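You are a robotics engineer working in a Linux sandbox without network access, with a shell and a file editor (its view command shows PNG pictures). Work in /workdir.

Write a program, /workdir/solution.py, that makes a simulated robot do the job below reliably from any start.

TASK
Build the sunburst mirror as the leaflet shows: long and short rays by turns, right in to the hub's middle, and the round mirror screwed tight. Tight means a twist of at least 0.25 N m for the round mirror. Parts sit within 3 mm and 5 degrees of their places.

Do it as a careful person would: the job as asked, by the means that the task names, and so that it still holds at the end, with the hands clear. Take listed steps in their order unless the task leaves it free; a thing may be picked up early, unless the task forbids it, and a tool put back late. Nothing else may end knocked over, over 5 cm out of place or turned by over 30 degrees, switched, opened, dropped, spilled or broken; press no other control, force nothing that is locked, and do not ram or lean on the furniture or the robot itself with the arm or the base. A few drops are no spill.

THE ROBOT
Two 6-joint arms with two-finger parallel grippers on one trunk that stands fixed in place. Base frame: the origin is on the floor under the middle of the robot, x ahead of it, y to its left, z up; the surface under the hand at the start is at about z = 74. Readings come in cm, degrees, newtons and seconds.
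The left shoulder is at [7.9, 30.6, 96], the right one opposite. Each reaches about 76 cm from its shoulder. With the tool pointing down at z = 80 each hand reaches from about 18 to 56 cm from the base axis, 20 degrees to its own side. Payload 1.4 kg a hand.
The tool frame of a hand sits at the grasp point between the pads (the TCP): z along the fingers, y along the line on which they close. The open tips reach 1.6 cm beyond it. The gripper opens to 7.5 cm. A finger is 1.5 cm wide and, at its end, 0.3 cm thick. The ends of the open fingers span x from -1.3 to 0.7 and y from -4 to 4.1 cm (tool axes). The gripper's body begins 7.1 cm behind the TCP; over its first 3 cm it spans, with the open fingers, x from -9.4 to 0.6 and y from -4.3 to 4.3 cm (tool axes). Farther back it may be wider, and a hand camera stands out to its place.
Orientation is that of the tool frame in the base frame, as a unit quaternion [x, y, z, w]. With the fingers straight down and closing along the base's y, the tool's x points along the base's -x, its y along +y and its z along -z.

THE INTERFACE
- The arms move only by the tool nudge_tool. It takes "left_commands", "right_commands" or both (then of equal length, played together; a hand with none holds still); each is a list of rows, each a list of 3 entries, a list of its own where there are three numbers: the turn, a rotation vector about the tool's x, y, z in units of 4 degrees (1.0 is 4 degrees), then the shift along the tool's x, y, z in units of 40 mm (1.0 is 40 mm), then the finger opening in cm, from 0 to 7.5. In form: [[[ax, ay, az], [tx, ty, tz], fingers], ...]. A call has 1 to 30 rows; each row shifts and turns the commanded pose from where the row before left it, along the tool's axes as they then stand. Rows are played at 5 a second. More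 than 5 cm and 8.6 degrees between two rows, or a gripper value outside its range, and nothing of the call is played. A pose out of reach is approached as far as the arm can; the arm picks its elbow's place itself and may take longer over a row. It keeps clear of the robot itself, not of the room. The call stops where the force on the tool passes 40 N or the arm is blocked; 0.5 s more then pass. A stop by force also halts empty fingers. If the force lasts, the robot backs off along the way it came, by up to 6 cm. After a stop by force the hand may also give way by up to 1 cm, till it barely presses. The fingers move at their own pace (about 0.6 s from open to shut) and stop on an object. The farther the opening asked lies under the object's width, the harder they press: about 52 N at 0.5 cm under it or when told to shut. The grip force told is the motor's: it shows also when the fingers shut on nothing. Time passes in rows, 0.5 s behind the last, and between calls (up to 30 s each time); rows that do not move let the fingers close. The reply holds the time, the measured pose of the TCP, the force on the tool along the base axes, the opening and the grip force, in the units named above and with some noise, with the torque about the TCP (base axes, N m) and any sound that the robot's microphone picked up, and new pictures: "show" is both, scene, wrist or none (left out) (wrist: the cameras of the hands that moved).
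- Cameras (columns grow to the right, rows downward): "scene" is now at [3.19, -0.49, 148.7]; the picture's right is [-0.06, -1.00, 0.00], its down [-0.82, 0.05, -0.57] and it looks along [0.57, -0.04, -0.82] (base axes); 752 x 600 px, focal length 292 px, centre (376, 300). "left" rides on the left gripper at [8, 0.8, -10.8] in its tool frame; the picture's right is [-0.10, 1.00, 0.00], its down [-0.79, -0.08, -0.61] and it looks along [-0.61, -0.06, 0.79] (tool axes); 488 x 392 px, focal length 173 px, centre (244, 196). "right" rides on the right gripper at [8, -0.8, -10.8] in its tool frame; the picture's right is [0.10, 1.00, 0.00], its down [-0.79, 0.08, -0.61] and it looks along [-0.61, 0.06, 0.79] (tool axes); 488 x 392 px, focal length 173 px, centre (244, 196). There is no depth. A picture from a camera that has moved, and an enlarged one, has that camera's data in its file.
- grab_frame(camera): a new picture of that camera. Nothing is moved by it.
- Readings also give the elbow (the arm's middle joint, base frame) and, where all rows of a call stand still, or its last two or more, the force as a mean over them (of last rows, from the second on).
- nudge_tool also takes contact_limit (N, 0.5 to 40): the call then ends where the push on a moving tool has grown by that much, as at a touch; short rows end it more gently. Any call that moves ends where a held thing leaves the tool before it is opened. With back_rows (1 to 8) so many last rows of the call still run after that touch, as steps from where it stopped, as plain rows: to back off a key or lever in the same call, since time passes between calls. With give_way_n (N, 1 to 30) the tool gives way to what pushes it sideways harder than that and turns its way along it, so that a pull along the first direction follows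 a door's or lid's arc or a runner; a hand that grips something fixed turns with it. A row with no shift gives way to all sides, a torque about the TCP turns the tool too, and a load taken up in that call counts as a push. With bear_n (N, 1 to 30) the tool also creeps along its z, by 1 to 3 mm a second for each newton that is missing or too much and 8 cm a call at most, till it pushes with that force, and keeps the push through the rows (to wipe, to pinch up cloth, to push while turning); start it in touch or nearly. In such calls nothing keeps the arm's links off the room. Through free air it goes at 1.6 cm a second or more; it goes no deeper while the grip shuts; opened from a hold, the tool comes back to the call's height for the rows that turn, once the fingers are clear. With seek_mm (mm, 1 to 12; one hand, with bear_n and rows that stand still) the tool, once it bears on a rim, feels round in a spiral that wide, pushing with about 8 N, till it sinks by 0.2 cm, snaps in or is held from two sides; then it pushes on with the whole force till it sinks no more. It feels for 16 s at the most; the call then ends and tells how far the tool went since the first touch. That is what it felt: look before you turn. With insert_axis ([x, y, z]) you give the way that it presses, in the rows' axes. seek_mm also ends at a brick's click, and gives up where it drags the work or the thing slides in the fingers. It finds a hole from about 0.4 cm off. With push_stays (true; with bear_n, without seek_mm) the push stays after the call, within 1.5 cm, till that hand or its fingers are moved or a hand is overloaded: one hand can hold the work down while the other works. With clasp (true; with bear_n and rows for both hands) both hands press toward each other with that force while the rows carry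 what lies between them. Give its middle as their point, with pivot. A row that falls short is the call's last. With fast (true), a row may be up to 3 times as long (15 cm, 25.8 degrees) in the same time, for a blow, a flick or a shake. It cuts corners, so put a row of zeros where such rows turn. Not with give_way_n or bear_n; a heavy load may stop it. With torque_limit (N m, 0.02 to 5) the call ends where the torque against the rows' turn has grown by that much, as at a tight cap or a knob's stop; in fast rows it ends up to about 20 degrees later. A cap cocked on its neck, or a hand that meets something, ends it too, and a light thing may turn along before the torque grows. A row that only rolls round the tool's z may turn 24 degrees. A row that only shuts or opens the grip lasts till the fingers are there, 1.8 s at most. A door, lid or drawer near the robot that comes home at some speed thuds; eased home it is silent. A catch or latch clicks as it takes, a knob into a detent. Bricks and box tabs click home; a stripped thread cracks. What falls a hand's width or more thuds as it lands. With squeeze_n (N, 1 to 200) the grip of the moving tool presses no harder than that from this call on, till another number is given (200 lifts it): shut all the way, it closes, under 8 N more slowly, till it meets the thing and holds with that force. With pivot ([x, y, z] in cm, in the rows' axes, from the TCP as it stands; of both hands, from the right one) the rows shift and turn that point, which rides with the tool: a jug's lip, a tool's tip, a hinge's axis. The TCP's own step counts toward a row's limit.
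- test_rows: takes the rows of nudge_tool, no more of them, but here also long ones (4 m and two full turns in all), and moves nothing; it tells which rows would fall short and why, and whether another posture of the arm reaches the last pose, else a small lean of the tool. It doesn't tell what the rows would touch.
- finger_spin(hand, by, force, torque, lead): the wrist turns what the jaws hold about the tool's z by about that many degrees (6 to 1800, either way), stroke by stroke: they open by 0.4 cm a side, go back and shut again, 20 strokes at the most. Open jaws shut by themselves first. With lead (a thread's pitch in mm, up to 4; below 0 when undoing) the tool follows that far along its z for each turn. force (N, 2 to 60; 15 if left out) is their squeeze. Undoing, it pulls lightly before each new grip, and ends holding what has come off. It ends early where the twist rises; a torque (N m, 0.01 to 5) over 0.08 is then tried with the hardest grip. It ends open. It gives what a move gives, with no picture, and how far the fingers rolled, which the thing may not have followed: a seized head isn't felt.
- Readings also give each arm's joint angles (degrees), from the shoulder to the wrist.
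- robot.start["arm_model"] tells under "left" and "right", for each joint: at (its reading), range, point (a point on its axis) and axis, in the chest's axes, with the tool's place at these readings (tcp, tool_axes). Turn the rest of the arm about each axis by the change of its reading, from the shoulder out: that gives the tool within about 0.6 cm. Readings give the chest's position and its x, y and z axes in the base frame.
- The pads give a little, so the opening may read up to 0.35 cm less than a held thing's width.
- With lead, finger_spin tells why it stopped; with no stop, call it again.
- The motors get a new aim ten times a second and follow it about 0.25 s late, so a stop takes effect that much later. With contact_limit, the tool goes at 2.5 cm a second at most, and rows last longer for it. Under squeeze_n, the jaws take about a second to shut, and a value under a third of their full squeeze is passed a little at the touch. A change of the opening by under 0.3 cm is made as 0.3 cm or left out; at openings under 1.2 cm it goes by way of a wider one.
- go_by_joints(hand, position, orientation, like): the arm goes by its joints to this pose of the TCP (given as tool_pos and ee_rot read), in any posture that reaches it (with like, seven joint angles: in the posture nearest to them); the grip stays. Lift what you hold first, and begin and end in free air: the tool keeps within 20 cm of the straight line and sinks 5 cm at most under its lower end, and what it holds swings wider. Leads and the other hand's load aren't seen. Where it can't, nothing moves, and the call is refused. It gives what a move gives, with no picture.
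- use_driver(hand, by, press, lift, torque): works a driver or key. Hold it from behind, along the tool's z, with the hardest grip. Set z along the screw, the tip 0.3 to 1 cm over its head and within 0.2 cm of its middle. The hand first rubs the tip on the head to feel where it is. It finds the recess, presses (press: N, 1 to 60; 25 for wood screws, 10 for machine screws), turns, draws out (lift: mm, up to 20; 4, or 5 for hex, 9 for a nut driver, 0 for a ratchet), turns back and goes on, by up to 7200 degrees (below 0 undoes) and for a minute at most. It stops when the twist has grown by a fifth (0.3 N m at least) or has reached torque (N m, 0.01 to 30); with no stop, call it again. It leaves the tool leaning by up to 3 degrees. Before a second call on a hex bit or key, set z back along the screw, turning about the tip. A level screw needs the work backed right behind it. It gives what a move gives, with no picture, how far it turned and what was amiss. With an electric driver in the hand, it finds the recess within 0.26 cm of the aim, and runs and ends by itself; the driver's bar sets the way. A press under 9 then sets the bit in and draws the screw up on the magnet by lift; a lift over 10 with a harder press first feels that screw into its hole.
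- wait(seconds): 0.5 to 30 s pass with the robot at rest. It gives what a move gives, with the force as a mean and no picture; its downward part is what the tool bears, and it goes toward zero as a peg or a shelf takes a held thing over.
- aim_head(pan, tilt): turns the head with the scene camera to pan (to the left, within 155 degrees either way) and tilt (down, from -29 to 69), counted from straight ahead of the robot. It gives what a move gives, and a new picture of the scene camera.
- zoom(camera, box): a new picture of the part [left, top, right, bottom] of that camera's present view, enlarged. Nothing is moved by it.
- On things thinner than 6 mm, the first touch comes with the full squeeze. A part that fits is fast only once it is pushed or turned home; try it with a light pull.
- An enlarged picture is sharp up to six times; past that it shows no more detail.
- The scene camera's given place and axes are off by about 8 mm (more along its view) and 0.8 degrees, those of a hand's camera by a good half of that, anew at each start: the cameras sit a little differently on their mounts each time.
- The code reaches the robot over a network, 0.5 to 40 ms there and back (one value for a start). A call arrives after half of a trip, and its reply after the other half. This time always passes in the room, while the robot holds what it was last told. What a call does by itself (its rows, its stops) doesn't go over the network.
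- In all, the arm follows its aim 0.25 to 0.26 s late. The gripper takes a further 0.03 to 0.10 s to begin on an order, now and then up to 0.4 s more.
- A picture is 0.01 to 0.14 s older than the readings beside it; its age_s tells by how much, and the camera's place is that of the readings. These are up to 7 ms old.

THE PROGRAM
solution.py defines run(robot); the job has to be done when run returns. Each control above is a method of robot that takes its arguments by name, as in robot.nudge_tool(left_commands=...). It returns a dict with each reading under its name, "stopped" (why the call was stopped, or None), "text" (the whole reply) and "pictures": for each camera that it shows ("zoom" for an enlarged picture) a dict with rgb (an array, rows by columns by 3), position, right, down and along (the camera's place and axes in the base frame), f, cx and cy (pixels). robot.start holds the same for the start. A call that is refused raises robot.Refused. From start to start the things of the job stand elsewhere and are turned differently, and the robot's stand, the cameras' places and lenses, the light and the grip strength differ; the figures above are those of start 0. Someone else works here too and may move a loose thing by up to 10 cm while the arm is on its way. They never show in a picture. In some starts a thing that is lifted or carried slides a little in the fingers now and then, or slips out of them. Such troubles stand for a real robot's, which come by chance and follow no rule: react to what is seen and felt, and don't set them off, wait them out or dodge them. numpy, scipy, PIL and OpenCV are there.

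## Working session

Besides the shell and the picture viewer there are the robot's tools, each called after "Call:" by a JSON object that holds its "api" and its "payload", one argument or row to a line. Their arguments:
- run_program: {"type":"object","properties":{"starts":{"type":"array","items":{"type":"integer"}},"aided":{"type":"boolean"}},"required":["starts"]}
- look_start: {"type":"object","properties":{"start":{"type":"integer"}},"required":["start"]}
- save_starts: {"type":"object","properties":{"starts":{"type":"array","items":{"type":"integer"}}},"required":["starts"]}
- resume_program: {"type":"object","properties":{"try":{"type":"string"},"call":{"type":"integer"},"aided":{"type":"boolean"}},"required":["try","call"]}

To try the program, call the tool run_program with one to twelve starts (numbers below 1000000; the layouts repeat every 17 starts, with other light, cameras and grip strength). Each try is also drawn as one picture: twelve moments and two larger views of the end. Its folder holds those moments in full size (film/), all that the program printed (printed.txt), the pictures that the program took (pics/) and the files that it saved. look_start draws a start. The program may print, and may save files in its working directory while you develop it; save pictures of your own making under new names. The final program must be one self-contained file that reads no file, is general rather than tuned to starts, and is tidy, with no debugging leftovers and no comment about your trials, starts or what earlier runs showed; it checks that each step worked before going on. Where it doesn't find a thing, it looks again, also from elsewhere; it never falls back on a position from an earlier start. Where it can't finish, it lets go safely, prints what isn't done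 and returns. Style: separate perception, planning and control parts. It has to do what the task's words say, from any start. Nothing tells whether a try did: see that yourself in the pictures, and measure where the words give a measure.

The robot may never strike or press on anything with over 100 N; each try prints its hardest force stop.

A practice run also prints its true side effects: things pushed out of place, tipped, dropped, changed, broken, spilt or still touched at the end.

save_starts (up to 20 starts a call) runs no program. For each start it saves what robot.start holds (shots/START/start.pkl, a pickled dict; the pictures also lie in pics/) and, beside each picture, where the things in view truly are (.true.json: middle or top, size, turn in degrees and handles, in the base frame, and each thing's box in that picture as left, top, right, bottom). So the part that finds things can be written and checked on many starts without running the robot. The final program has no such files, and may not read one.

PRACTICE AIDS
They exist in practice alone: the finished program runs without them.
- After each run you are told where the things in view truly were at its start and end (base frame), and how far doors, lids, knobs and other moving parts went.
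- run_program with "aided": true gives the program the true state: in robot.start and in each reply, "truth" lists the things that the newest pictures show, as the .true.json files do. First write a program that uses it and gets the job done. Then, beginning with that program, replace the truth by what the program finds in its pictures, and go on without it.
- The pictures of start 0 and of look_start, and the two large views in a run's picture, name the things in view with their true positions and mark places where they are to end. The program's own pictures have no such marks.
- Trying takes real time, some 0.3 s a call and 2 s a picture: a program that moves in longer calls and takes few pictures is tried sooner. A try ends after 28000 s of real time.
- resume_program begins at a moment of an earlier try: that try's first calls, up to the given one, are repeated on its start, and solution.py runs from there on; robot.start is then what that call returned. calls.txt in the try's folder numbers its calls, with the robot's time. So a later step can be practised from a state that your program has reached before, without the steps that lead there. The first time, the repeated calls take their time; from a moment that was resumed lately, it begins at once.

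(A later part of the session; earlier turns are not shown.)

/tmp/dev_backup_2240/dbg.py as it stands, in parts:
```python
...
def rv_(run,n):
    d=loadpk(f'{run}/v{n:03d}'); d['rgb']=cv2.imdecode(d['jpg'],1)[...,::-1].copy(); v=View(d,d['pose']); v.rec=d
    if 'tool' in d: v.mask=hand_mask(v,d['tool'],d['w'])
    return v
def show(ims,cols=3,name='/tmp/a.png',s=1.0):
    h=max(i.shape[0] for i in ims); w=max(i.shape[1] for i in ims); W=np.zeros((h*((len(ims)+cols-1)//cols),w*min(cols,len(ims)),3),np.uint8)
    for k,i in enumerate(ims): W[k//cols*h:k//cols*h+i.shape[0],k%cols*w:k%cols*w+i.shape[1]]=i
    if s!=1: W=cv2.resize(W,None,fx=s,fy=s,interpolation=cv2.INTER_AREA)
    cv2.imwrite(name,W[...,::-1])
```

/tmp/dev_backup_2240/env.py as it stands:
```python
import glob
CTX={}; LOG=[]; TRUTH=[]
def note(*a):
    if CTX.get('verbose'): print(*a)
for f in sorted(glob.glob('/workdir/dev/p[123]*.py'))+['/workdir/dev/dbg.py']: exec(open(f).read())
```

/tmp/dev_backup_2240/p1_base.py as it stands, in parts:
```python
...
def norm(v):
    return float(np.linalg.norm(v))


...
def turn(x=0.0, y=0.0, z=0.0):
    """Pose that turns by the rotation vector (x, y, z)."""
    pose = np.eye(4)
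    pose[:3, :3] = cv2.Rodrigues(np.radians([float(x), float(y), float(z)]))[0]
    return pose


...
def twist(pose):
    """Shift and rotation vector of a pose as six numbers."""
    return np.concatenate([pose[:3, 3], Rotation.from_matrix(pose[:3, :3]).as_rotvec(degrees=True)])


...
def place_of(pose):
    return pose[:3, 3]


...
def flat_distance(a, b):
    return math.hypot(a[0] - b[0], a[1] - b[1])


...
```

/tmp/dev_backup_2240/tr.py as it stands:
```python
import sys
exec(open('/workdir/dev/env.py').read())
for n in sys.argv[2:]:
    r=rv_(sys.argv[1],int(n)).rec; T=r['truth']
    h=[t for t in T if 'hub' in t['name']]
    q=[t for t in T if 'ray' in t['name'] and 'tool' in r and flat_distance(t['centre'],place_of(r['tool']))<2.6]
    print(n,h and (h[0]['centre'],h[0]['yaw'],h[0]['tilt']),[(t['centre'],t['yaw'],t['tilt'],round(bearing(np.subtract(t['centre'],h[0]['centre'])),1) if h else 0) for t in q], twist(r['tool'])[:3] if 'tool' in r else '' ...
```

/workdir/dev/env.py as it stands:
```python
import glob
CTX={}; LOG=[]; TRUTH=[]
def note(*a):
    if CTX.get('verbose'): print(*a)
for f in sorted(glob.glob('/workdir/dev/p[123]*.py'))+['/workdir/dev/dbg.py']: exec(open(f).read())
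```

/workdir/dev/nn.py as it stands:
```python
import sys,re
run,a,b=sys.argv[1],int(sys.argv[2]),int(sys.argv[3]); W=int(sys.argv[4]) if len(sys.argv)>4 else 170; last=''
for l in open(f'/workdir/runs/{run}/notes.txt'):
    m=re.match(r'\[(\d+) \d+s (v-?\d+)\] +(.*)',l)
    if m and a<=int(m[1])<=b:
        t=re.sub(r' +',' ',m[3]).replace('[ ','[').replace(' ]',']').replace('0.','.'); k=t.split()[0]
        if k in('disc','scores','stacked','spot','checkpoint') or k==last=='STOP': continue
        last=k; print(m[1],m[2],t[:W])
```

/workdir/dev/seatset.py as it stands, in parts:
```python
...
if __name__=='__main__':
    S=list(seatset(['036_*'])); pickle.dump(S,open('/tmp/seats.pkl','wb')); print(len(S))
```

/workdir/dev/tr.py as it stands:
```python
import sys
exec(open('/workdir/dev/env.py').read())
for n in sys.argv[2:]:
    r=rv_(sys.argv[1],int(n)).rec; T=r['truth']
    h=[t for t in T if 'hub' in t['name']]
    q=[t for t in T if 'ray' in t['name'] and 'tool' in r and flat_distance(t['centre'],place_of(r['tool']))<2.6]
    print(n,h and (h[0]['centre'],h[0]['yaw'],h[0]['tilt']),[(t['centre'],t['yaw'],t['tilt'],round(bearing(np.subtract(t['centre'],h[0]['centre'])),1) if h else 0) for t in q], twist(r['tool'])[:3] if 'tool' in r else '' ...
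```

```bash
cd /workdir/dev; python tr.py 037_start7 135 136 137 198; python - <<'E'
exec(open('/workdir/dev/env.py').read())
for n in (134,135,136,137,198): print(n,rv_('037_start7',n).rec['q'])
L=pickle.load(open('/workdir/runs/037_start7/log.pkl','rb'))
k=[i for i,e in enumerate(L) if e['tag']=='roam' and e['call']==471][0]
for e in L[k-1:k+18]:
    print(e['tag'],*[f'{a} {e[a]}' for a in ('q','goal','steps','err','surprise') if a in e])
E
grep -n "^82[01]" ../runs/037_start7/calls.txt | cut -c1-300
```

```text
135 ([36.8, -2.5, 75.6], -42.0, 0) [([45.1, -1.6, 77.5], 10.0, 1, 6.2)] [45.05 -1.81 78.48]
136 ([36.7, -2.6, 75.6], -42.0, 0) [([45.3, -1.2, 76.9], 10.0, 0, 9.2)] [45.89 -1.11 78.03]
137 ([36.7, -2.6, 75.6], -43.0, 0) [([44.9, -1.6, 76.1], 9.0, 1, 7.0)] [45.9  -1.12 77.35]
198 ([36.7, -2.2, 75.6], -46.0, 0) [] [ 64.8  -35.93  79.8 ]
134 [ -9.82  23.38 116.26  35.67  -1.92  83.01]
135 [36.01 65.81 45.62 63.02 -1.09 27.6 ]
136 [35.91 73.69 31.21 70.51 -0.4  27.61]
137 [35.98 76.14 27.9  72.11 -0.82 28.3 ]
198 [  -5.18   61.03   54.59   41.75   16.54 -101.74]
follow q [36.01 65.81 45.62 63.02 -1.09 27.6 ] goal [35.89 66.29 44.37 63.91 -0.87 27.77]
roam q [36.01 65.81 45.62 63.02 -1.09 27.6 ] surprise [ 0.12 -0.48  1.24 -0.9   0.38 -0.17]
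follow q [36.12 69.8  40.44 65.1  -0.9  27.81] goal [36.16 70.22 39.36 65.62 -0.67 27.87]
tap q [36.03 70.12 38.64 65.55 -0.54 27.82] steps [ 0.    0.    0.   -0.33  0.36  0.  ]
tap q [35.96 71.76 36.56 66.92 -0.19 27.91] steps [0.   0.6  0.   0.42 0.13 0.  ]
tap q [35.86 71.28 34.83 68.22 -0.12 27.6 ] steps [ 0.    0.    0.    0.45  0.   -0.29]
tap q [35.9  73.08 33.92 68.94 -0.11 27.67] steps [0.   0.7  0.   0.28 0.15 0.  ]
tap q [35.9  72.55 32.81 69.5  -0.1  27.89] steps [0.   0.   0.29 0.   0.   0.09]
tap q [35.82 74.22 33.22 69.18  0.01 27.69] steps [ 0.    0.7   0.    0.32  0.   -0.22]
tap q [35.78 73.44 33.38 69.24  0.11 27.61] steps [ 0.   -0.55  0.    0.32  0.14 -0.08]
tap q [35.91 73.69 31.21 70.51 -0.4  27.61] steps [ 0.16  0.    0.    0.21 -0.28  0.  ]
settle err [0.55 0.11 0.68 0.16 0.3  0.  ]
tap q [35.87 74.42 30.4  70.6  -0.71 28.29] steps [ 0.    0.58  0.   -0.48 -0.3   0.61]
tap q [35.91 74.88 29.91 70.69 -0.7  28.31] steps [ 0.    0.28  0.   -0.1   0.    0.1 ]
tap q [35.97 74.61 28.81 71.6  -0.88 28.32] steps [ 0.    0.    0.    0.12 -0.12  0.  ]
tap q [35.98 76.14 27.9  72.11 -0.82 28.3 ] steps [0.  0.7 0.  0.  0.  0. ]
settle err [-0.09  0.   -0.1  -0.22  0.33  0.16]
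follow q [35.86 74.42 31.5  69.99 -0.64 28.39] goal [35.92 74.54 24.76 74.75 -0.52 28.49]
follow q [-12.31  21.06 122.83  29.7    2.62 -72.07] goal [-12.36  20.56 122.52  30.48   1.8  -72.19]
820:820 1183.0 s nudge_tool
821:821 1184.0 s nudge_tool
```

```bash
cd /workdir/dev; cat > t49.py <<'E'
exec(open('/workdir/dev/env.py').read())
import re,os
R=[]
for d in sorted(glob.glob('/workdir/runs/03[67]_*')):
    last=None
    for l in open(d+'/notes.txt'):
        m=re.match(r'\[\d+ \d+s v(\d+)\]    held',l)
        if not m: continue
        n=int(m[1]); r=pickle.load(open(f'{d}/v{n:03d}.pkl','rb')); T=r['truth']; h=[t for t in T if 'hub' in t['name']]
        q=[t for t in T if 'ray' in t['name'] and flat_distance(t['centre'],place_of(r['tool']))<3 and t['centre'][2]>75.85]
        if not q or not h or r['w']>1.3: last=None; continue
        t=q[0]; e=(np.array(t['centre'])-place_of(r['tool']))@turn(z=r['q'][0])[:3,:3]
        cur=(n,r['q'],e,place_of(r['tool']))
        if last and last[0]==n-1 and norm(cur[3]-last[3])<3: R.append(np.r_[e-last[2],last[1][2],cur[1][2],last[1][1:4].sum(),cur[1][1:4].sum(),cur[1][3],cur[1][4],cur[1][5],int(d.split('start')[1]),n,r['side']=='left'])
        last=cur
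R=np.array(R); print(len(R),R[:,:3].std(0)); print(R[np.argsort(-np.hypot(R[:,0],R[:,1]))[:14]])
for lo,hi in ((20,40),(40,50),(50,60),(60,80),(80,160)): k=(R[:,4]>=lo)&(R[:,4]<hi); print('elbow',lo,k.sum(),R[k,:3].mean(0),R[k,:3].std(0))
for lo,hi in ((140,160),(160,170),(170,174),(174,177),(177,180),(180,200)): k=(R[:,6]>=lo)&(R[:,6]<hi); print('pitch',lo,k.sum(),R[k,:3].mean(0),R[k,:3].std(0))
E
python t49.py 2>&1 | grep -v Warn
```

```text
251 [0.09 0.12 0.08]
[[ -0.69   0.13  -0.14  45.62  31.21 174.44 175.41  70.51  -0.4   27.61   7.   136.     0.  ]
 [ -0.56  -0.07  -0.13  31.21  27.9  175.41 176.16  72.11  -0.82  28.3    7.   137.     0.  ]
 [ -0.4   -0.11   0.04  32.71  18.98 179.64 179.39  78.71  21.16  84.32  14.   233.     0.  ]
 [  0.39   0.13  -0.04  19.04  32.71 180.29 179.64  70.14  21.7   84.51  14.   232.     0.  ]
 [ -0.04  -0.36  -0.1   61.41  59.1  176.83 177.14  58.13  -2.12  25.99   4.    80.     1.  ]
 [ -0.05  -0.35  -0.17  46.58  47.31 176.32 175.55  61.54  -0.2   -1.2    6.    63.     1.  ]
 [  0.09  -0.34  -0.08  60.79  67.86 177.24 173.73  50.61  -2.12  24.68   4.    77.     1.  ]
 [ -0.03   0.35   0.04  55.64  57.2  167.83 166.97  48.48  20.7  -54.07   6.    96.     0.  ]
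 [ -0.34  -0.06  -0.11  32.06  19.04 180.25 180.29  78.42  21.89  84.46  14.   231.     0.  ]
 [  0.04  -0.32   0.06 108.49 108.56 174.84 174.54  32.5   -7.69  82.93   6.   105.     1.  ]
 [ -0.15   0.29   0.06 107.93 100.19 177.47 183.42  43.09  11.92  61.9    2.   136.     0.  ]
 [ -0.02   0.3   -0.09  50.53  53.26 161.96 160.8   44.12  14.5  -31.31   6.   193.     0.  ]
 [  0.2    0.23   0.17  39.8   40.58 163.22 163.03  52.91  -4.61  17.82   2.    78.     1.  ]
 [ -0.06  -0.29  -0.03  43.24  29.9  182.37 184.69  78.81  -4.18  59.42   7.    63.     1.  ]]
elbow 20 7 [-0.16 -0.05 -0.06] [0.34 0.17 0.09]
elbow 40 17 [-0.   -0.05 -0.04] [0.08 0.14 0.08]
elbow 50 31 [-0.   -0.01 -0.03] [0.05 0.16 0.08]
elbow 60 69 [ 0.01 -0.01 -0.02] [0.05 0.13 0.08]
elbow 80 123 [ 0.   -0.02 -0.01] [0.05 0.1  0.07]
pitch 140 2 [-0.02 -0.14 -0.  ] [0.  0.1 0. ]
pitch 160 48 [ 0.    0.01 -0.05] [0.06 0.15 0.08]
pitch 170 50 [ 0.   -0.01 -0.01] [0.05 0.12 0.06]
pitch 174 56 [-0.01 -0.06 -0.03] [0.13 0.12 0.08]
pitch 177 50 [ 0.01 -0.01 -0.01] [0.09 0.1  0.07]
pitch 180 45 [-0.01 -0.   -0.  ] [0.08 0.11 0.1 ]
```

```bash
cd /workdir/dev; python nn.py 037_start7 1005 1013 150 | grep -v check; python nn.py 037_start7 1095 1175 150 | grep -v "check\|seat"
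```

```text
1007 v246 seat 1 long 31 [-.08 -.03 -. -.36 .04 .27] .82 55 .59
1009 v247 seat 11 long -72 [-.11 .01 . -.38 .02 -.25] .98 85 .69
1013 v249 seat 7 long -175 [.22 .02 .01 .39 -.08 .12] .73 52 .46
1013 v249 GAPS [-.01 -.08 .04 -.1 .01 -.01 .05 .22 .03 .71 .13 -.11 .01 .04] [9, 7]
1013 v249 TRUE hub [36.7, -2.2, 75.6] -45.00 gaps -71:.03 161:-.04 -19:.06 -148:.02 -174:.06 -45:.00 135:-.00 -96:.15 84:-.04 6:-.05 -122:.03 109:-.04 32:-.02 5
1099 v263 GAPS [.02 -.03 -. .12 .03 .01 -.02 .06 -.06 -.12 -.01 .04 .04 .01] []
1099 v263 TRUE hub [37.3, -1.2, 75.6] -45.00 gaps -72:.09 161:-.04 -20:.00 -149:-.04 -174:.15 -46:.00 135:-.00 -97:.06 84:-.04 6:-.06 -122:.03 109:-.04 32:-.02 
1100 v263 mirror [32.9 35.19 74.8] ('left', 1, 15.0) .00 10 7.40 5.90
1101 v264 see [-1.12 .26 .01 . . .] .12 10 pitch -.0 
1101 v264 TROUBLE a round mirror isn't where it was seen 
1107 v269 hub under plate [36.79 -1.63 73.93 -.6 .48 4.84] .83 894
1107 v269 SURVEY 14 ['plate'] {'long': 0, 'short': 0, 'plate': 0, 'mirror': 1} amiss []
1107 v269 TRUE hub [37.3, -1.2, 75.6] -45.00 gaps -72:.09 161:-.04 -20:.00 -149:-.04 -174:.15 -46:.00 135:-.00 -97:.06 84:-.04 6:-.06 -122:.03 109:-.04 32:-.02 
1115 v272 GAPS [.03 .05 .07 .02 -.02 -.09 -.05 .08 -.09 -.11 -. -.14 -.07 .03] []
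1115 v272 TRUE hub [37.3, -1.2, 75.6] -45.00 gaps -72:.09 161:-.04 -20:.00 -149:-.04 -174:.15 -46:.00 135:-.00 -97:.06 84:-.04 6:-.06 -122:.03 109:-.04 32:-.02 
1116 v272 mirror [39.95 29.63 74.8] ('left', 1, 15.0) .00 330 7.40 6.51
1117 v273 see [-.49 -.22 .11 . . .] .98 77 pitch -.0 
1122 v273 width 5.68 [.03 .06 .01 -.28 .04 .] .00 7.40 6.51
1125 v274 held [.09 -.03 -.06 -.85 -.47 .] 1.00 64 hub [.01 .15 -.33 .04 .73 -.02] .89 459
1125 v274 off [.01 .15 1.5] [-.4 .68 -.1] 1.64
1128 v275 held [-. -. -. -.08 -.13 .] .99 63 hub [.19 .12 .04 -.11 .02 .17] .88 472
1128 v275 off [-.09 -.2 .3] [-.2 -.06 -.1] .42
1133 v276 held [-.02 . .01 -.17 .04 -.] .99 63 hub [-.08 -.05 .01 -.03 .06 -.02] .88 475
1133 v276 off [.15 -.11 .3] [.05 .03 -.1] .28
1137 v277 held [-. -.01 .03 -.47 -.92 .] .98 62 hub [.04 .06 -.03 .19 .06 -.23] .90 462
1137 v277 off [-.03 -.03 -.22] [. -.07 -.1] 1.09
1140 v278 held [-. -. .03 -.52 -.86 -.] .99 63 hub [-.01 -. .01 .14 .03 -.08] .87 467
1140 v278 off [-.04 -.04 -.2] [-.01 -.07 -.1] .95
1144 v279 held [-. -. .03 -.47 -.87 -.] .99 63 hub [-. -.08 -.01 .11 .01 .07] .88 471
1144 v279 off [-.03 -.04 -.22] [. -.08 -.1] .85
1148 v280 held [.01 -.01 .03 -.52 -.99 -.] .98 62 hub [-.01 -.01 . .11 -.02 -.04] .87 466
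1148 v280 off [-.02 -.03 -.22] [.01 -.08 -.1] .95
1152 v281 held [-. -. .03 -.55 -.86 -.] .99 63 hub [.03 -.04 .01 .03 -.06 .08] .89 472
1152 v281 off [-.03 -.04 -.22] [.01 -.08 -.1] .76
1156 v282 held [. -.01 .03 -.55 -.88 .] .99 63 hub [-.01 -.01 -.01 .07 -.03 -.01] .87 467
1156 v282 off [-.02 -.04 -.22] [.01 -.08 -.1] .70
1160 v283 held [-.01 -.01 .04 -.53 -.83 -.] .98 62 hub [.04 . -. .06 -.05 .03] .87 461
1160 v283 off [-.02 -.05 -.22] [.01 -.09 -.1] .63
1164 v284 held [-. -.01 .04 -.62 -.82 .] .99 63 hub [-.03 -.06 -.01 .03 -.03 .03] .88 469
1164 v284 off [-.02 -.05 -.23] [.02 -.09 -.1] .60
1168 v285 held [-. -.01 .04 -.53 -.8 .] .99 63 hub [.02 -.01 . -.01 -.08 .08] .85 454
1168 v285 off [-.02 -.05 -.23] [.02 -.09 -.1] .53
1172 v286 held [-. -.01 .03 -.64 -.76 .] .98 62 hub [.05 -. .01 -.05 -.05 .09] .85 449
1172 v286 TROUBLE the round mirror won't go over the stud 
1173 v286 lay mirror [42.91 32.58 74.8 . . .] 13.86
```

```bash
cd /workdir/dev; grep -h "seat" ../runs/037_start7/notes.txt | sed 's/  */ /g' | awk '$1>"[1000" && length($1)==5' | awk '{g=$8; sub(/\[/,"",g); if(g=="") g=$9; if (g+0>0.2 || g+0<-0.2) print}' | cut -c1-110 | head -20; sed -i "s/\['036_\*'\]/['037_*']/; s#/tmp/seats.pkl#/tmp/seats37.pkl#" seatset.py; (python seatset.py > /tmp/ss.out 2>&1 &) ; python - <<'E'
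exec(open('/workdir/dev/env.py').read())
show([cv2.resize(rv_('037_start7',n).rgb,None,fx=1.3,fy=1.3,interpolation=cv2.INTER_CUBIC) for n in (246,247)],2)
E
```

```text
[1004 1474s v245] seat 9 long -123 [ 0.71 0.01 -0.01 -0.83 0.04 -0.27] 0.64 53 0.50
[1013 1493s v249] seat 7 long -175 [ 0.22 0.02 0.01 0.39 -0.08 0.12] 0.73 52 0.46
[1050 1550s v252] seat 10 short -98 [ 0.65 -0.02 -0. 0.15 0.02 -1.12] 0.70 35 0.48
[1055 1564s v254] seat 8 short -149 [ 0.22 0. -0. -0.03 0.04 0.78] 0.92 44 0.56
[1187 1760s v292] seat 11 long -72 [ 0.25 0.04 0. -0.29 0.01 -0.36] 0.74 49 0.67
[1187 1760s v292] seat 12 short -46 [-0.22 0.02 -0. -0.17 0.02 -0.5 ] 0.98 41 0.61
[1194 1777s v295] seat 8 short -149 [ 0.3 -0.02 -0. 0.55 0.01 -0.09] 0.83 40 0.54
[1265 1891s v306] seat 6 short 159 [ 0.28 -0.01 -0. -0.29 0.02 0.73] 0.88 51 0.43
[1270 1906s v308] seat 7 long -175 [ 0.21 0.05 -0.01 0.93 0.06 -0.65] 0.63 45 0.47
[1329 1974s v312] seat 11 long -72 [ 1.01 0.02 0. 0.18 -0.02 -0.6 ] 0.62 45 0.45
[1336 1992s v315] seat 7 long -175 [ 0.22 -0.02 -0. -0.08 0.01 0.09] 0.97 68 0.71
```

View /tmp/a.png

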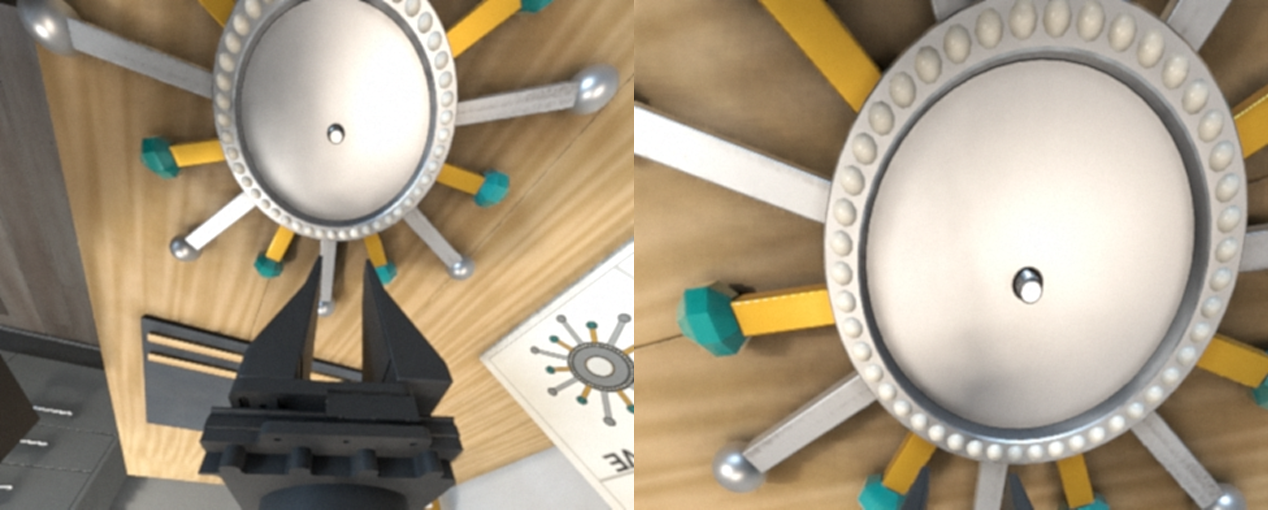

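```bash
cd /workdir/dev; for d in ../runs/037*; do tail -1 $d/notes.txt | cut -d']' -f3- | cut -c1-190; done; python nn.py 037_start14 385 452 150 | grep -v "TRUE\|check"; python nn.py 037_start14 695 706 150
```

```text
 33.00 gaps 111:0.07 85:0.03 -146:-0.03 -17:-0.04 -94:-0.08 34:0.15 163:-0.06 -172:-0.01 60:0.13 -120:-0.09 9:0.01 -68:-0.03 -43:-0.06 137:0.01
 74.00 gaps -27:-0.02 -53:0.02 75:0.02 -157:-0.05 -130:-0.04 49:0.10 -79:0.08 -2:0.01 178:0.01 152:-0.01 24:0.04 100:0.04 126:0.04 -105:-0.03
 43.00 gaps -33:0.00 -8:0.07 18:-0.00 44:0.08 70:0.13 -111:-0.07 -85:-0.06 94:0.02 120:-0.04 146:0.01 172:-0.00 -59:-0.04 -136:-0.07 -162:-0.01
 -47.00 gaps -72:-0.13 159:0.03 -21:-0.06 -150:-0.00 -175:0.14 -46:0.08 134:0.07 -98:0.48 83:0.08 5:0.03 -124:0.20 108:0.09 31:0.01 56:0.09
390 v118 seat 4 long 113 [-.03 .02 -.02 -.16 .18 -.05] 1.00 84 .83
390 v118 SLOT 6 long 164.45
392 v118 long [45.49 34.48 76.] ('left', True, .0) .00 .00 3.60 1.50
393 v119 see [.29 .07 -.03 1.03 .13 .75] .89 86 pitch .1 true tilt 0 dz -.04
399 v119 width 1.10 [-.09 .1 -.01 -.38 .26 .19] .00 3.60 6.50
402 v120 held [.02 .05 .76 .98 17.12 -.24] 1.00 59 hub [-.11 -.61 -.13 -.7 .96 .7] .34 225
402 v120 TROUBLE the hub or the held ray isn't seen 
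403 v120 lay long [29.04 69.3 74.59 -.82 -3.08 -29.99] 3.15
414 v125 hub [39.63 9.74 73.89 .01 -.19 1.92] .83 662
414 v125 SURVEY 6 [] {'long': 1, 'short': 7, 'plate': 1, 'mirror': 1} amiss []
414 v125 SLOT 6 long 165.20
415 v125 long [28.96 68.58 74.59] ('left', True, 8.0) .00 .00 3.60 1.70
416 v126 see [-.04 .07 .23 .47 .41 -.27] .98 96 pitch -2.7 true tilt 3 dz .21
421 v126 width 1.09 [-.06 .03 .05 .15 .21 .02] .00 3.60 6.70
424 v127 held [-.24 .01 .11 -.16 .21 .13] .94 57 hub [-.14 -.05 . -.16 .24 -.12] .87 400
425 v127 off [.88 -.17 1.98 -.27 -.72 -.23] [1.58 -.44 .74]
427 v128 held [.02 .03 .03 -.13 -.13 -.25] .96 57 hub [-.06 .06 -.13 .2 .06 -.13] .80 273
427 v128 off [.31 .11 1.16 .01 -.29 -.08] [.56 .02 .74]
429 v129 held [.02 .03 .05 -.21 -.13 -.28] 1.00 60 hub [.07 .13 -.04 .11 .01 -.16] .92 271
429 v129 in [.91 .03 .09 -.37 -1.99 .13]
430 v129 end [-.01 -.06 .05 -.15 -.66 .12]
437 v131 seat 6 long 165 [-.05 .04 -. .4 .01 -.26] .99 102 .78
443 v136 hub [39.66 9.76 73.85 .21 -.41 1.92] .85 772
443 v136 SURVEY 7 [] {'long': 0, 'short': 7, 'plate': 1, 'mirror': 1} amiss []
443 v136 SLOT 3 short 88.06
444 v136 short [26.8 63.25 74.56] ('left', False, -1.0) .00 .00 3.60 .31
445 v137 see [-.06 .06 -.12 -.23 -.48 -1.33] .83 65 pitch -5.4 true tilt 5 dz -.16
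450 v137 width 2.22 [.04 -.15 . .46 .34 -.03] .00 3.60 5.31
450 v137 TROUBLE the fingers missed a short ray 
698 v185 SLOT 5 short 139.84
700 v185 short [38.57 -46.47 74.56] ('right', True, -1.0) .00 .00 3.60 1.81
701 v186 see [-.32 -.55 -.14 42.08 -1.01 -5.51] .88 87 pitch -3.8 true tilt 45 dz -.41
702 v186 short [38.89 -47.01 74.85] ('right', True, -1.0) 14.00 .00 3.60 1.30
703 v187 see [.21 -.05 -.39 3.6 .72 -.75] .87 87 pitch -2.8 true tilt 45 dz -.34
704 v187 short [38.84 -46.69 74.85] ('right', True, -1.0) -14.00 .00 3.60 11.76
705 v188 see [-.1 -.58 -.1 -3.65 .81 -.92] .85 84 pitch -1.6 true tilt 45 dz -.62
705 v188 TROUBLE a short ray doesn't stay where it is seen 
```

```bash
cd /workdir/dev; python - <<'E'
exec(open('/workdir/dev/env.py').read())
for n in (137,138,139):
    v=rv_('037_start14',n); print([(t['centre'],t['yaw'],t['tilt']) for t in v.rec['truth'] if 'short' in t['name'] and t['centre'][1]>50],twist(v.rec['guess']) if 'guess' in v.rec else '')
show([rv_('037_start14',n).rgb for n in (137,120,186)],3)
E
python nn.py 037_start14 451 475 150 | grep -v "TRUE\|check"; grep -h " lay " ../runs/037*/notes.txt | cut -c1-100 | sed 's/  */ /g'
```

```text
[([31.3, 60.9, 75.0], -30.0, 5)] [ 26.8   63.25  74.56  -1.21  -4.77 -28.5 ]
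[([31.3, 60.9, 75.0], -31.0, 5)] 
[([31.3, 60.9, 75.0], -31.0, 5)] 
459 v142 hub [39.66 9.76 73.85 .2 -.41 1.92] .85 769
459 v142 SURVEY 7 [] {'long': 0, 'short': 7, 'plate': 1, 'mirror': 1} amiss []
459 v142 SLOT 11 short -66.22
460 v142 short [52.33 -7.83 76.] ('right', False, .0) .00 .00 3.60 .39
461 v143 see [-.18 .02 -.12 .58 .96 -.57] .89 71 pitch 1.0 true tilt 0 dz -.19
465 v143 width 1.09 [.12 .21 -.41 -.32 .11 -.07] .00 3.60 5.48
468 v144 held [.04 .02 .06 .04 -.07 .01] 1.00 39 hub [-.2 .05 -.16 -.19 .1 .06] .86 298
468 v144 off [.52 -.3 2.29 -.31 -.22 .24] [.65 -.91 .74]
474 v145 held [.01 . -.02 .13 -.34 -.01] .98 39 hub [.04 -.06 .08 -.04 -.01 -.15] .86 289
474 v145 off [.47 .1 1. -.28 -.73 .42] [.5 -.01 .74]
[62 128s v30] lay short [ 26.82 63.72 74.56 -1.27 -4.76 -29.98] 5.13
[403 646s v120] lay long [ 29.04 69.3 74.59 -0.82 -3.08 -29.99] 3.15
[692 1070s v185] lay short [ 38.57 -46.47 74.56 2.55 -4.42 59.96] 12.87
[823 1251s v234] lay short [ 38.57 -46.47 74.56 2.55 -4.42 59.96] 24.83
[559 866s v155] lay short [ 37.06 -50.03 74.56 2.55 -4.42 59.96] 11.08
[653 1019s v185] lay short [ 37.06 -50.03 74.56 2.55 -4.42 59.96] 5.13
[624 955s v185] lay short [ 40.24 -19.76 75.36 -2.55 -4.42 -59.96] 2.74
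[720 1102s v211] lay short [ 42.98 -35.69 75.36 3.82 -3.82 89.94] 26.13
[849 1214s v225] lay short [ 39.48 -28.5 75.36 3.82 -3.82 89.94] 4.59
[489 773s v137] lay short [ 32.93 -44.41 75.36 2.55 -4.42 59.96] 3.45
[728 1044s v178] lay short [ 34.49 -42.62 75.36 -5.1 -2.94 -119.92] 5.77
[1173 1737s v286] lay mirror [42.91 32.58 74.8 0. 0. 0. ] 13.86
```

View /tmp/a.png

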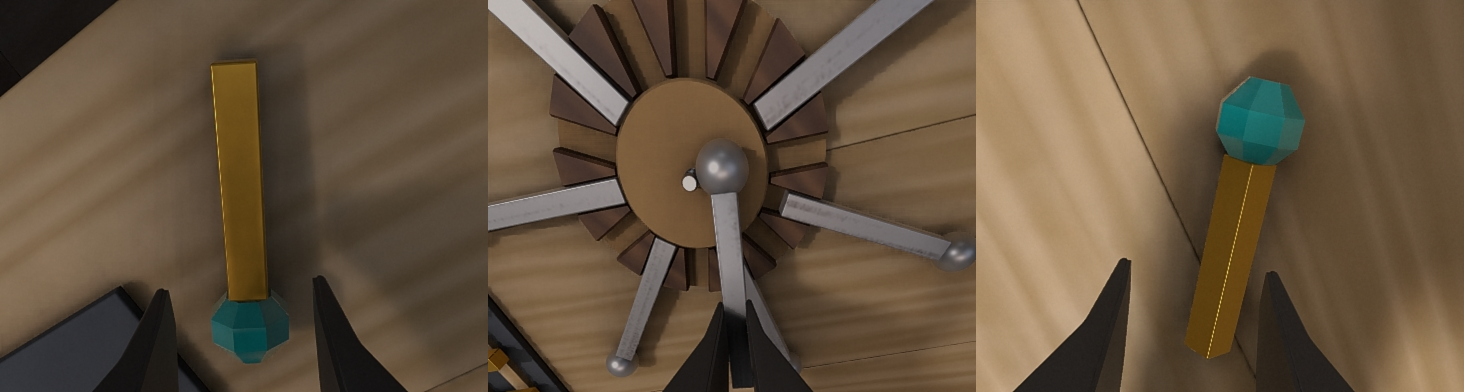

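```bash
cd /workdir/dev; python nn.py 037_start14 300 445 170 | grep "TRUE\|SLOT\|^... v... in\|end"; python nn.py 037_start6 135 200 120 | grep -v "check\|SURVEY\| hub \[.*\] .[0-9]* [0-9]*$" | head -48
```

```text
308 v104 TRUE hub [4.8, 11.2, 75.6] 35.00 gaps -145:.09 -93:.01 61:.04 10:.14 -42:.02
308 v104 SLOT 4 long 112.62
382 v116 in [.17 .02 .37 3.74 -2.5 .44]
383 v116 end [.06 .08 .25 .32 -.67 .14]
390 v118 TRUE hub [4.8, 11.1, 75.6] 36.00 gaps 113:-.04 -145:.00 -93:-.09 61:.12 10:.16 -41:-.05
390 v118 SLOT 6 long 164.45
414 v125 TRUE hub [4.3, 9.4, 75.6] 37.00 gaps 113:.32 -144:.06 -92:-.09 63:1.10 12:.22 -40:-.03
414 v125 SLOT 6 long 165.20
429 v129 in [.91 .03 .09 -.37 -1.99 .13]
430 v129 end [-.01 -.06 .05 -.15 -.66 .12]
437 v131 TRUE hub [4.3, 9.4, 75.6] 37.00 gaps 113:.32 -144:.06 -92:-.09 165:.05 63:1.10 12:.22 -40:-.03
443 v136 TRUE hub [4.3, 9.4, 75.6] 37.00 gaps 113:.32 -144:.06 -92:-.09 165:.05 63:1.10 12:.22 -40:-.03
443 v136 SLOT 3 short 88.06
135 v63 off [.41 -.24 .9 -.41 .26 -.07] [.4 -.15 .74]
137 v64 off [.4 -.18 .95 -.3 .04 -.7] [.39 -.05 .74]
139 v65 in [.33 .13 .42 .71 .94 -.13]
140 v65 end [.02 -.01 .47 -.02 .06 .17]
154 v70 seat 3 long 67 [-.02 .06 -.03 -.22 .22 .05] .58 54 .57
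156 v71 seat 3 long 67 [-.07 .02 -.01 .1 .07 .22] .60 47 .65
156 v71 TROUBLE a ray isn't in its slot 
162 v76 TRUE hub [36.8, 7.0, 75.6] 4.00 gaps 66:-.01/75.5/22
162 v76 SLOT 1 long 14.79
163 v76 long [38.25 1.55 75.2] ('left', False, .0) .00 .00 3.60 .00
164 v77 see [-.25 .39 -.86 .3 -.88 .14] .75 85 pitch -.9 true tilt 22 dz -1.07
170 v77 width 1.10 [-.04 .1 -.06 -.28 -.32 -.11] .00 3.60 5.00
173 v78 off [.51 .28 2.88 .37 6.54 1.03] [-.28 .92 .74]
178 v79 off [.39 -.28 1.09 -.15 .32 -.31] [.26 -.16 .74]
181 v80 off [.64 -.09 1.05 .13 -.1 .1] [.52 .02 .74]
183 v81 in [.27 .18 .28 1.05 .96 .28]
184 v81 end [.05 -.04 .45 -.47 -.55 .07]
191 v83 seat 1 long 14 [-.12 .01 .01 -.4 -.06 .7] .67 55 .76
198 v86 seat 1 long 14 [-.05 .04 -.01 .5 .1 .22] .56 46 .82
200 v87 TROUBLE a ray isn't in its slot 
```

```bash
cd /workdir/dev; ls; wc -l p*.py x_dbg.py; cat build.sh; ls /workdir
```

```text
build.sh
dbg.py
e1.py
e10.py
e11.py
e12.py
e13.py
e14.py
e2.py
e3.py
e4.py
e5.py
e6.py
e7.py
e7lib.py
e8.py
e9.py
e9lib.py
ed.py
env.py
envs.py
heldset.py
hov.py
ins.py
kf.py
kin0.py
kin1.py
lib0.py
meas_hub.py
mont.py
nn.py
p1_base.py
p2_fit.py
p2b_hand.py
p2c_bench.py
p2d_track.py
p2e_survey.py
p3_kin.py
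p3b_calib.py
p3c_plan.py
p4_ctl.py
p5_job.py
p5b_look.py
p6_work.py
p7_main.py
plot.py
seat_eval.py
seatset.py
sm.py
t1.py
t10.py
t11.py
t12.py
t13.py
t14.py
t15.py
t16.py
t17.py
t18.py
t19.py
t2.py
t20.py
t21.py
t22.py
t23.py
t24.py
t25.py
t26.py
t27.py
t28.py
t29.py
t3.py
t30.py
t31.py
t32.py
t33.py
t34.py
t35.py
t36.py
t37.py
t38.py
t39.py
t4.py
t40.py
t41.py
t42.py
t43.py
t44.py
t45.py
t46.py
t47.py
t48.py
t49.py
t5.py
t6.py
t7.py
t8.py
t9.py
tr.py
v.py
x_ctl0.py
x_dbg.py
   111 p1_base.py
   377 p2_fit.py
    87 p2b_hand.py
   146 p2c_bench.py
   142 p2d_track.py
   215 p2e_survey.py
   121 p3_kin.py
    86 p3b_calib.py
   373 p3c_plan.py
   234 p4_ctl.py
   190 p5_job.py
   139 p5b_look.py
   361 p6_work.py
    89 p7_main.py
    20 plot.py
    37 x_dbg.py
  2728 total
#!/bin/bash
# [CP=run/cp_name] build.sh [tail.py]  -> dev solution
cd /workdir/dev; cat p1_base.py x_dbg.py $(ls p[2-9]*.py) "$@" > ../solution.py
[ -n "$CP" ] && python -c "
import base64;print('CP=%r'%base64.b64encode(open('/workdir/runs/$CP.pkl','rb').read()).decode())" >> ../solution.py
python -m py_compile ../solution.py
__pycache__
dev
pics
runs
shots
solution.py
start0
```

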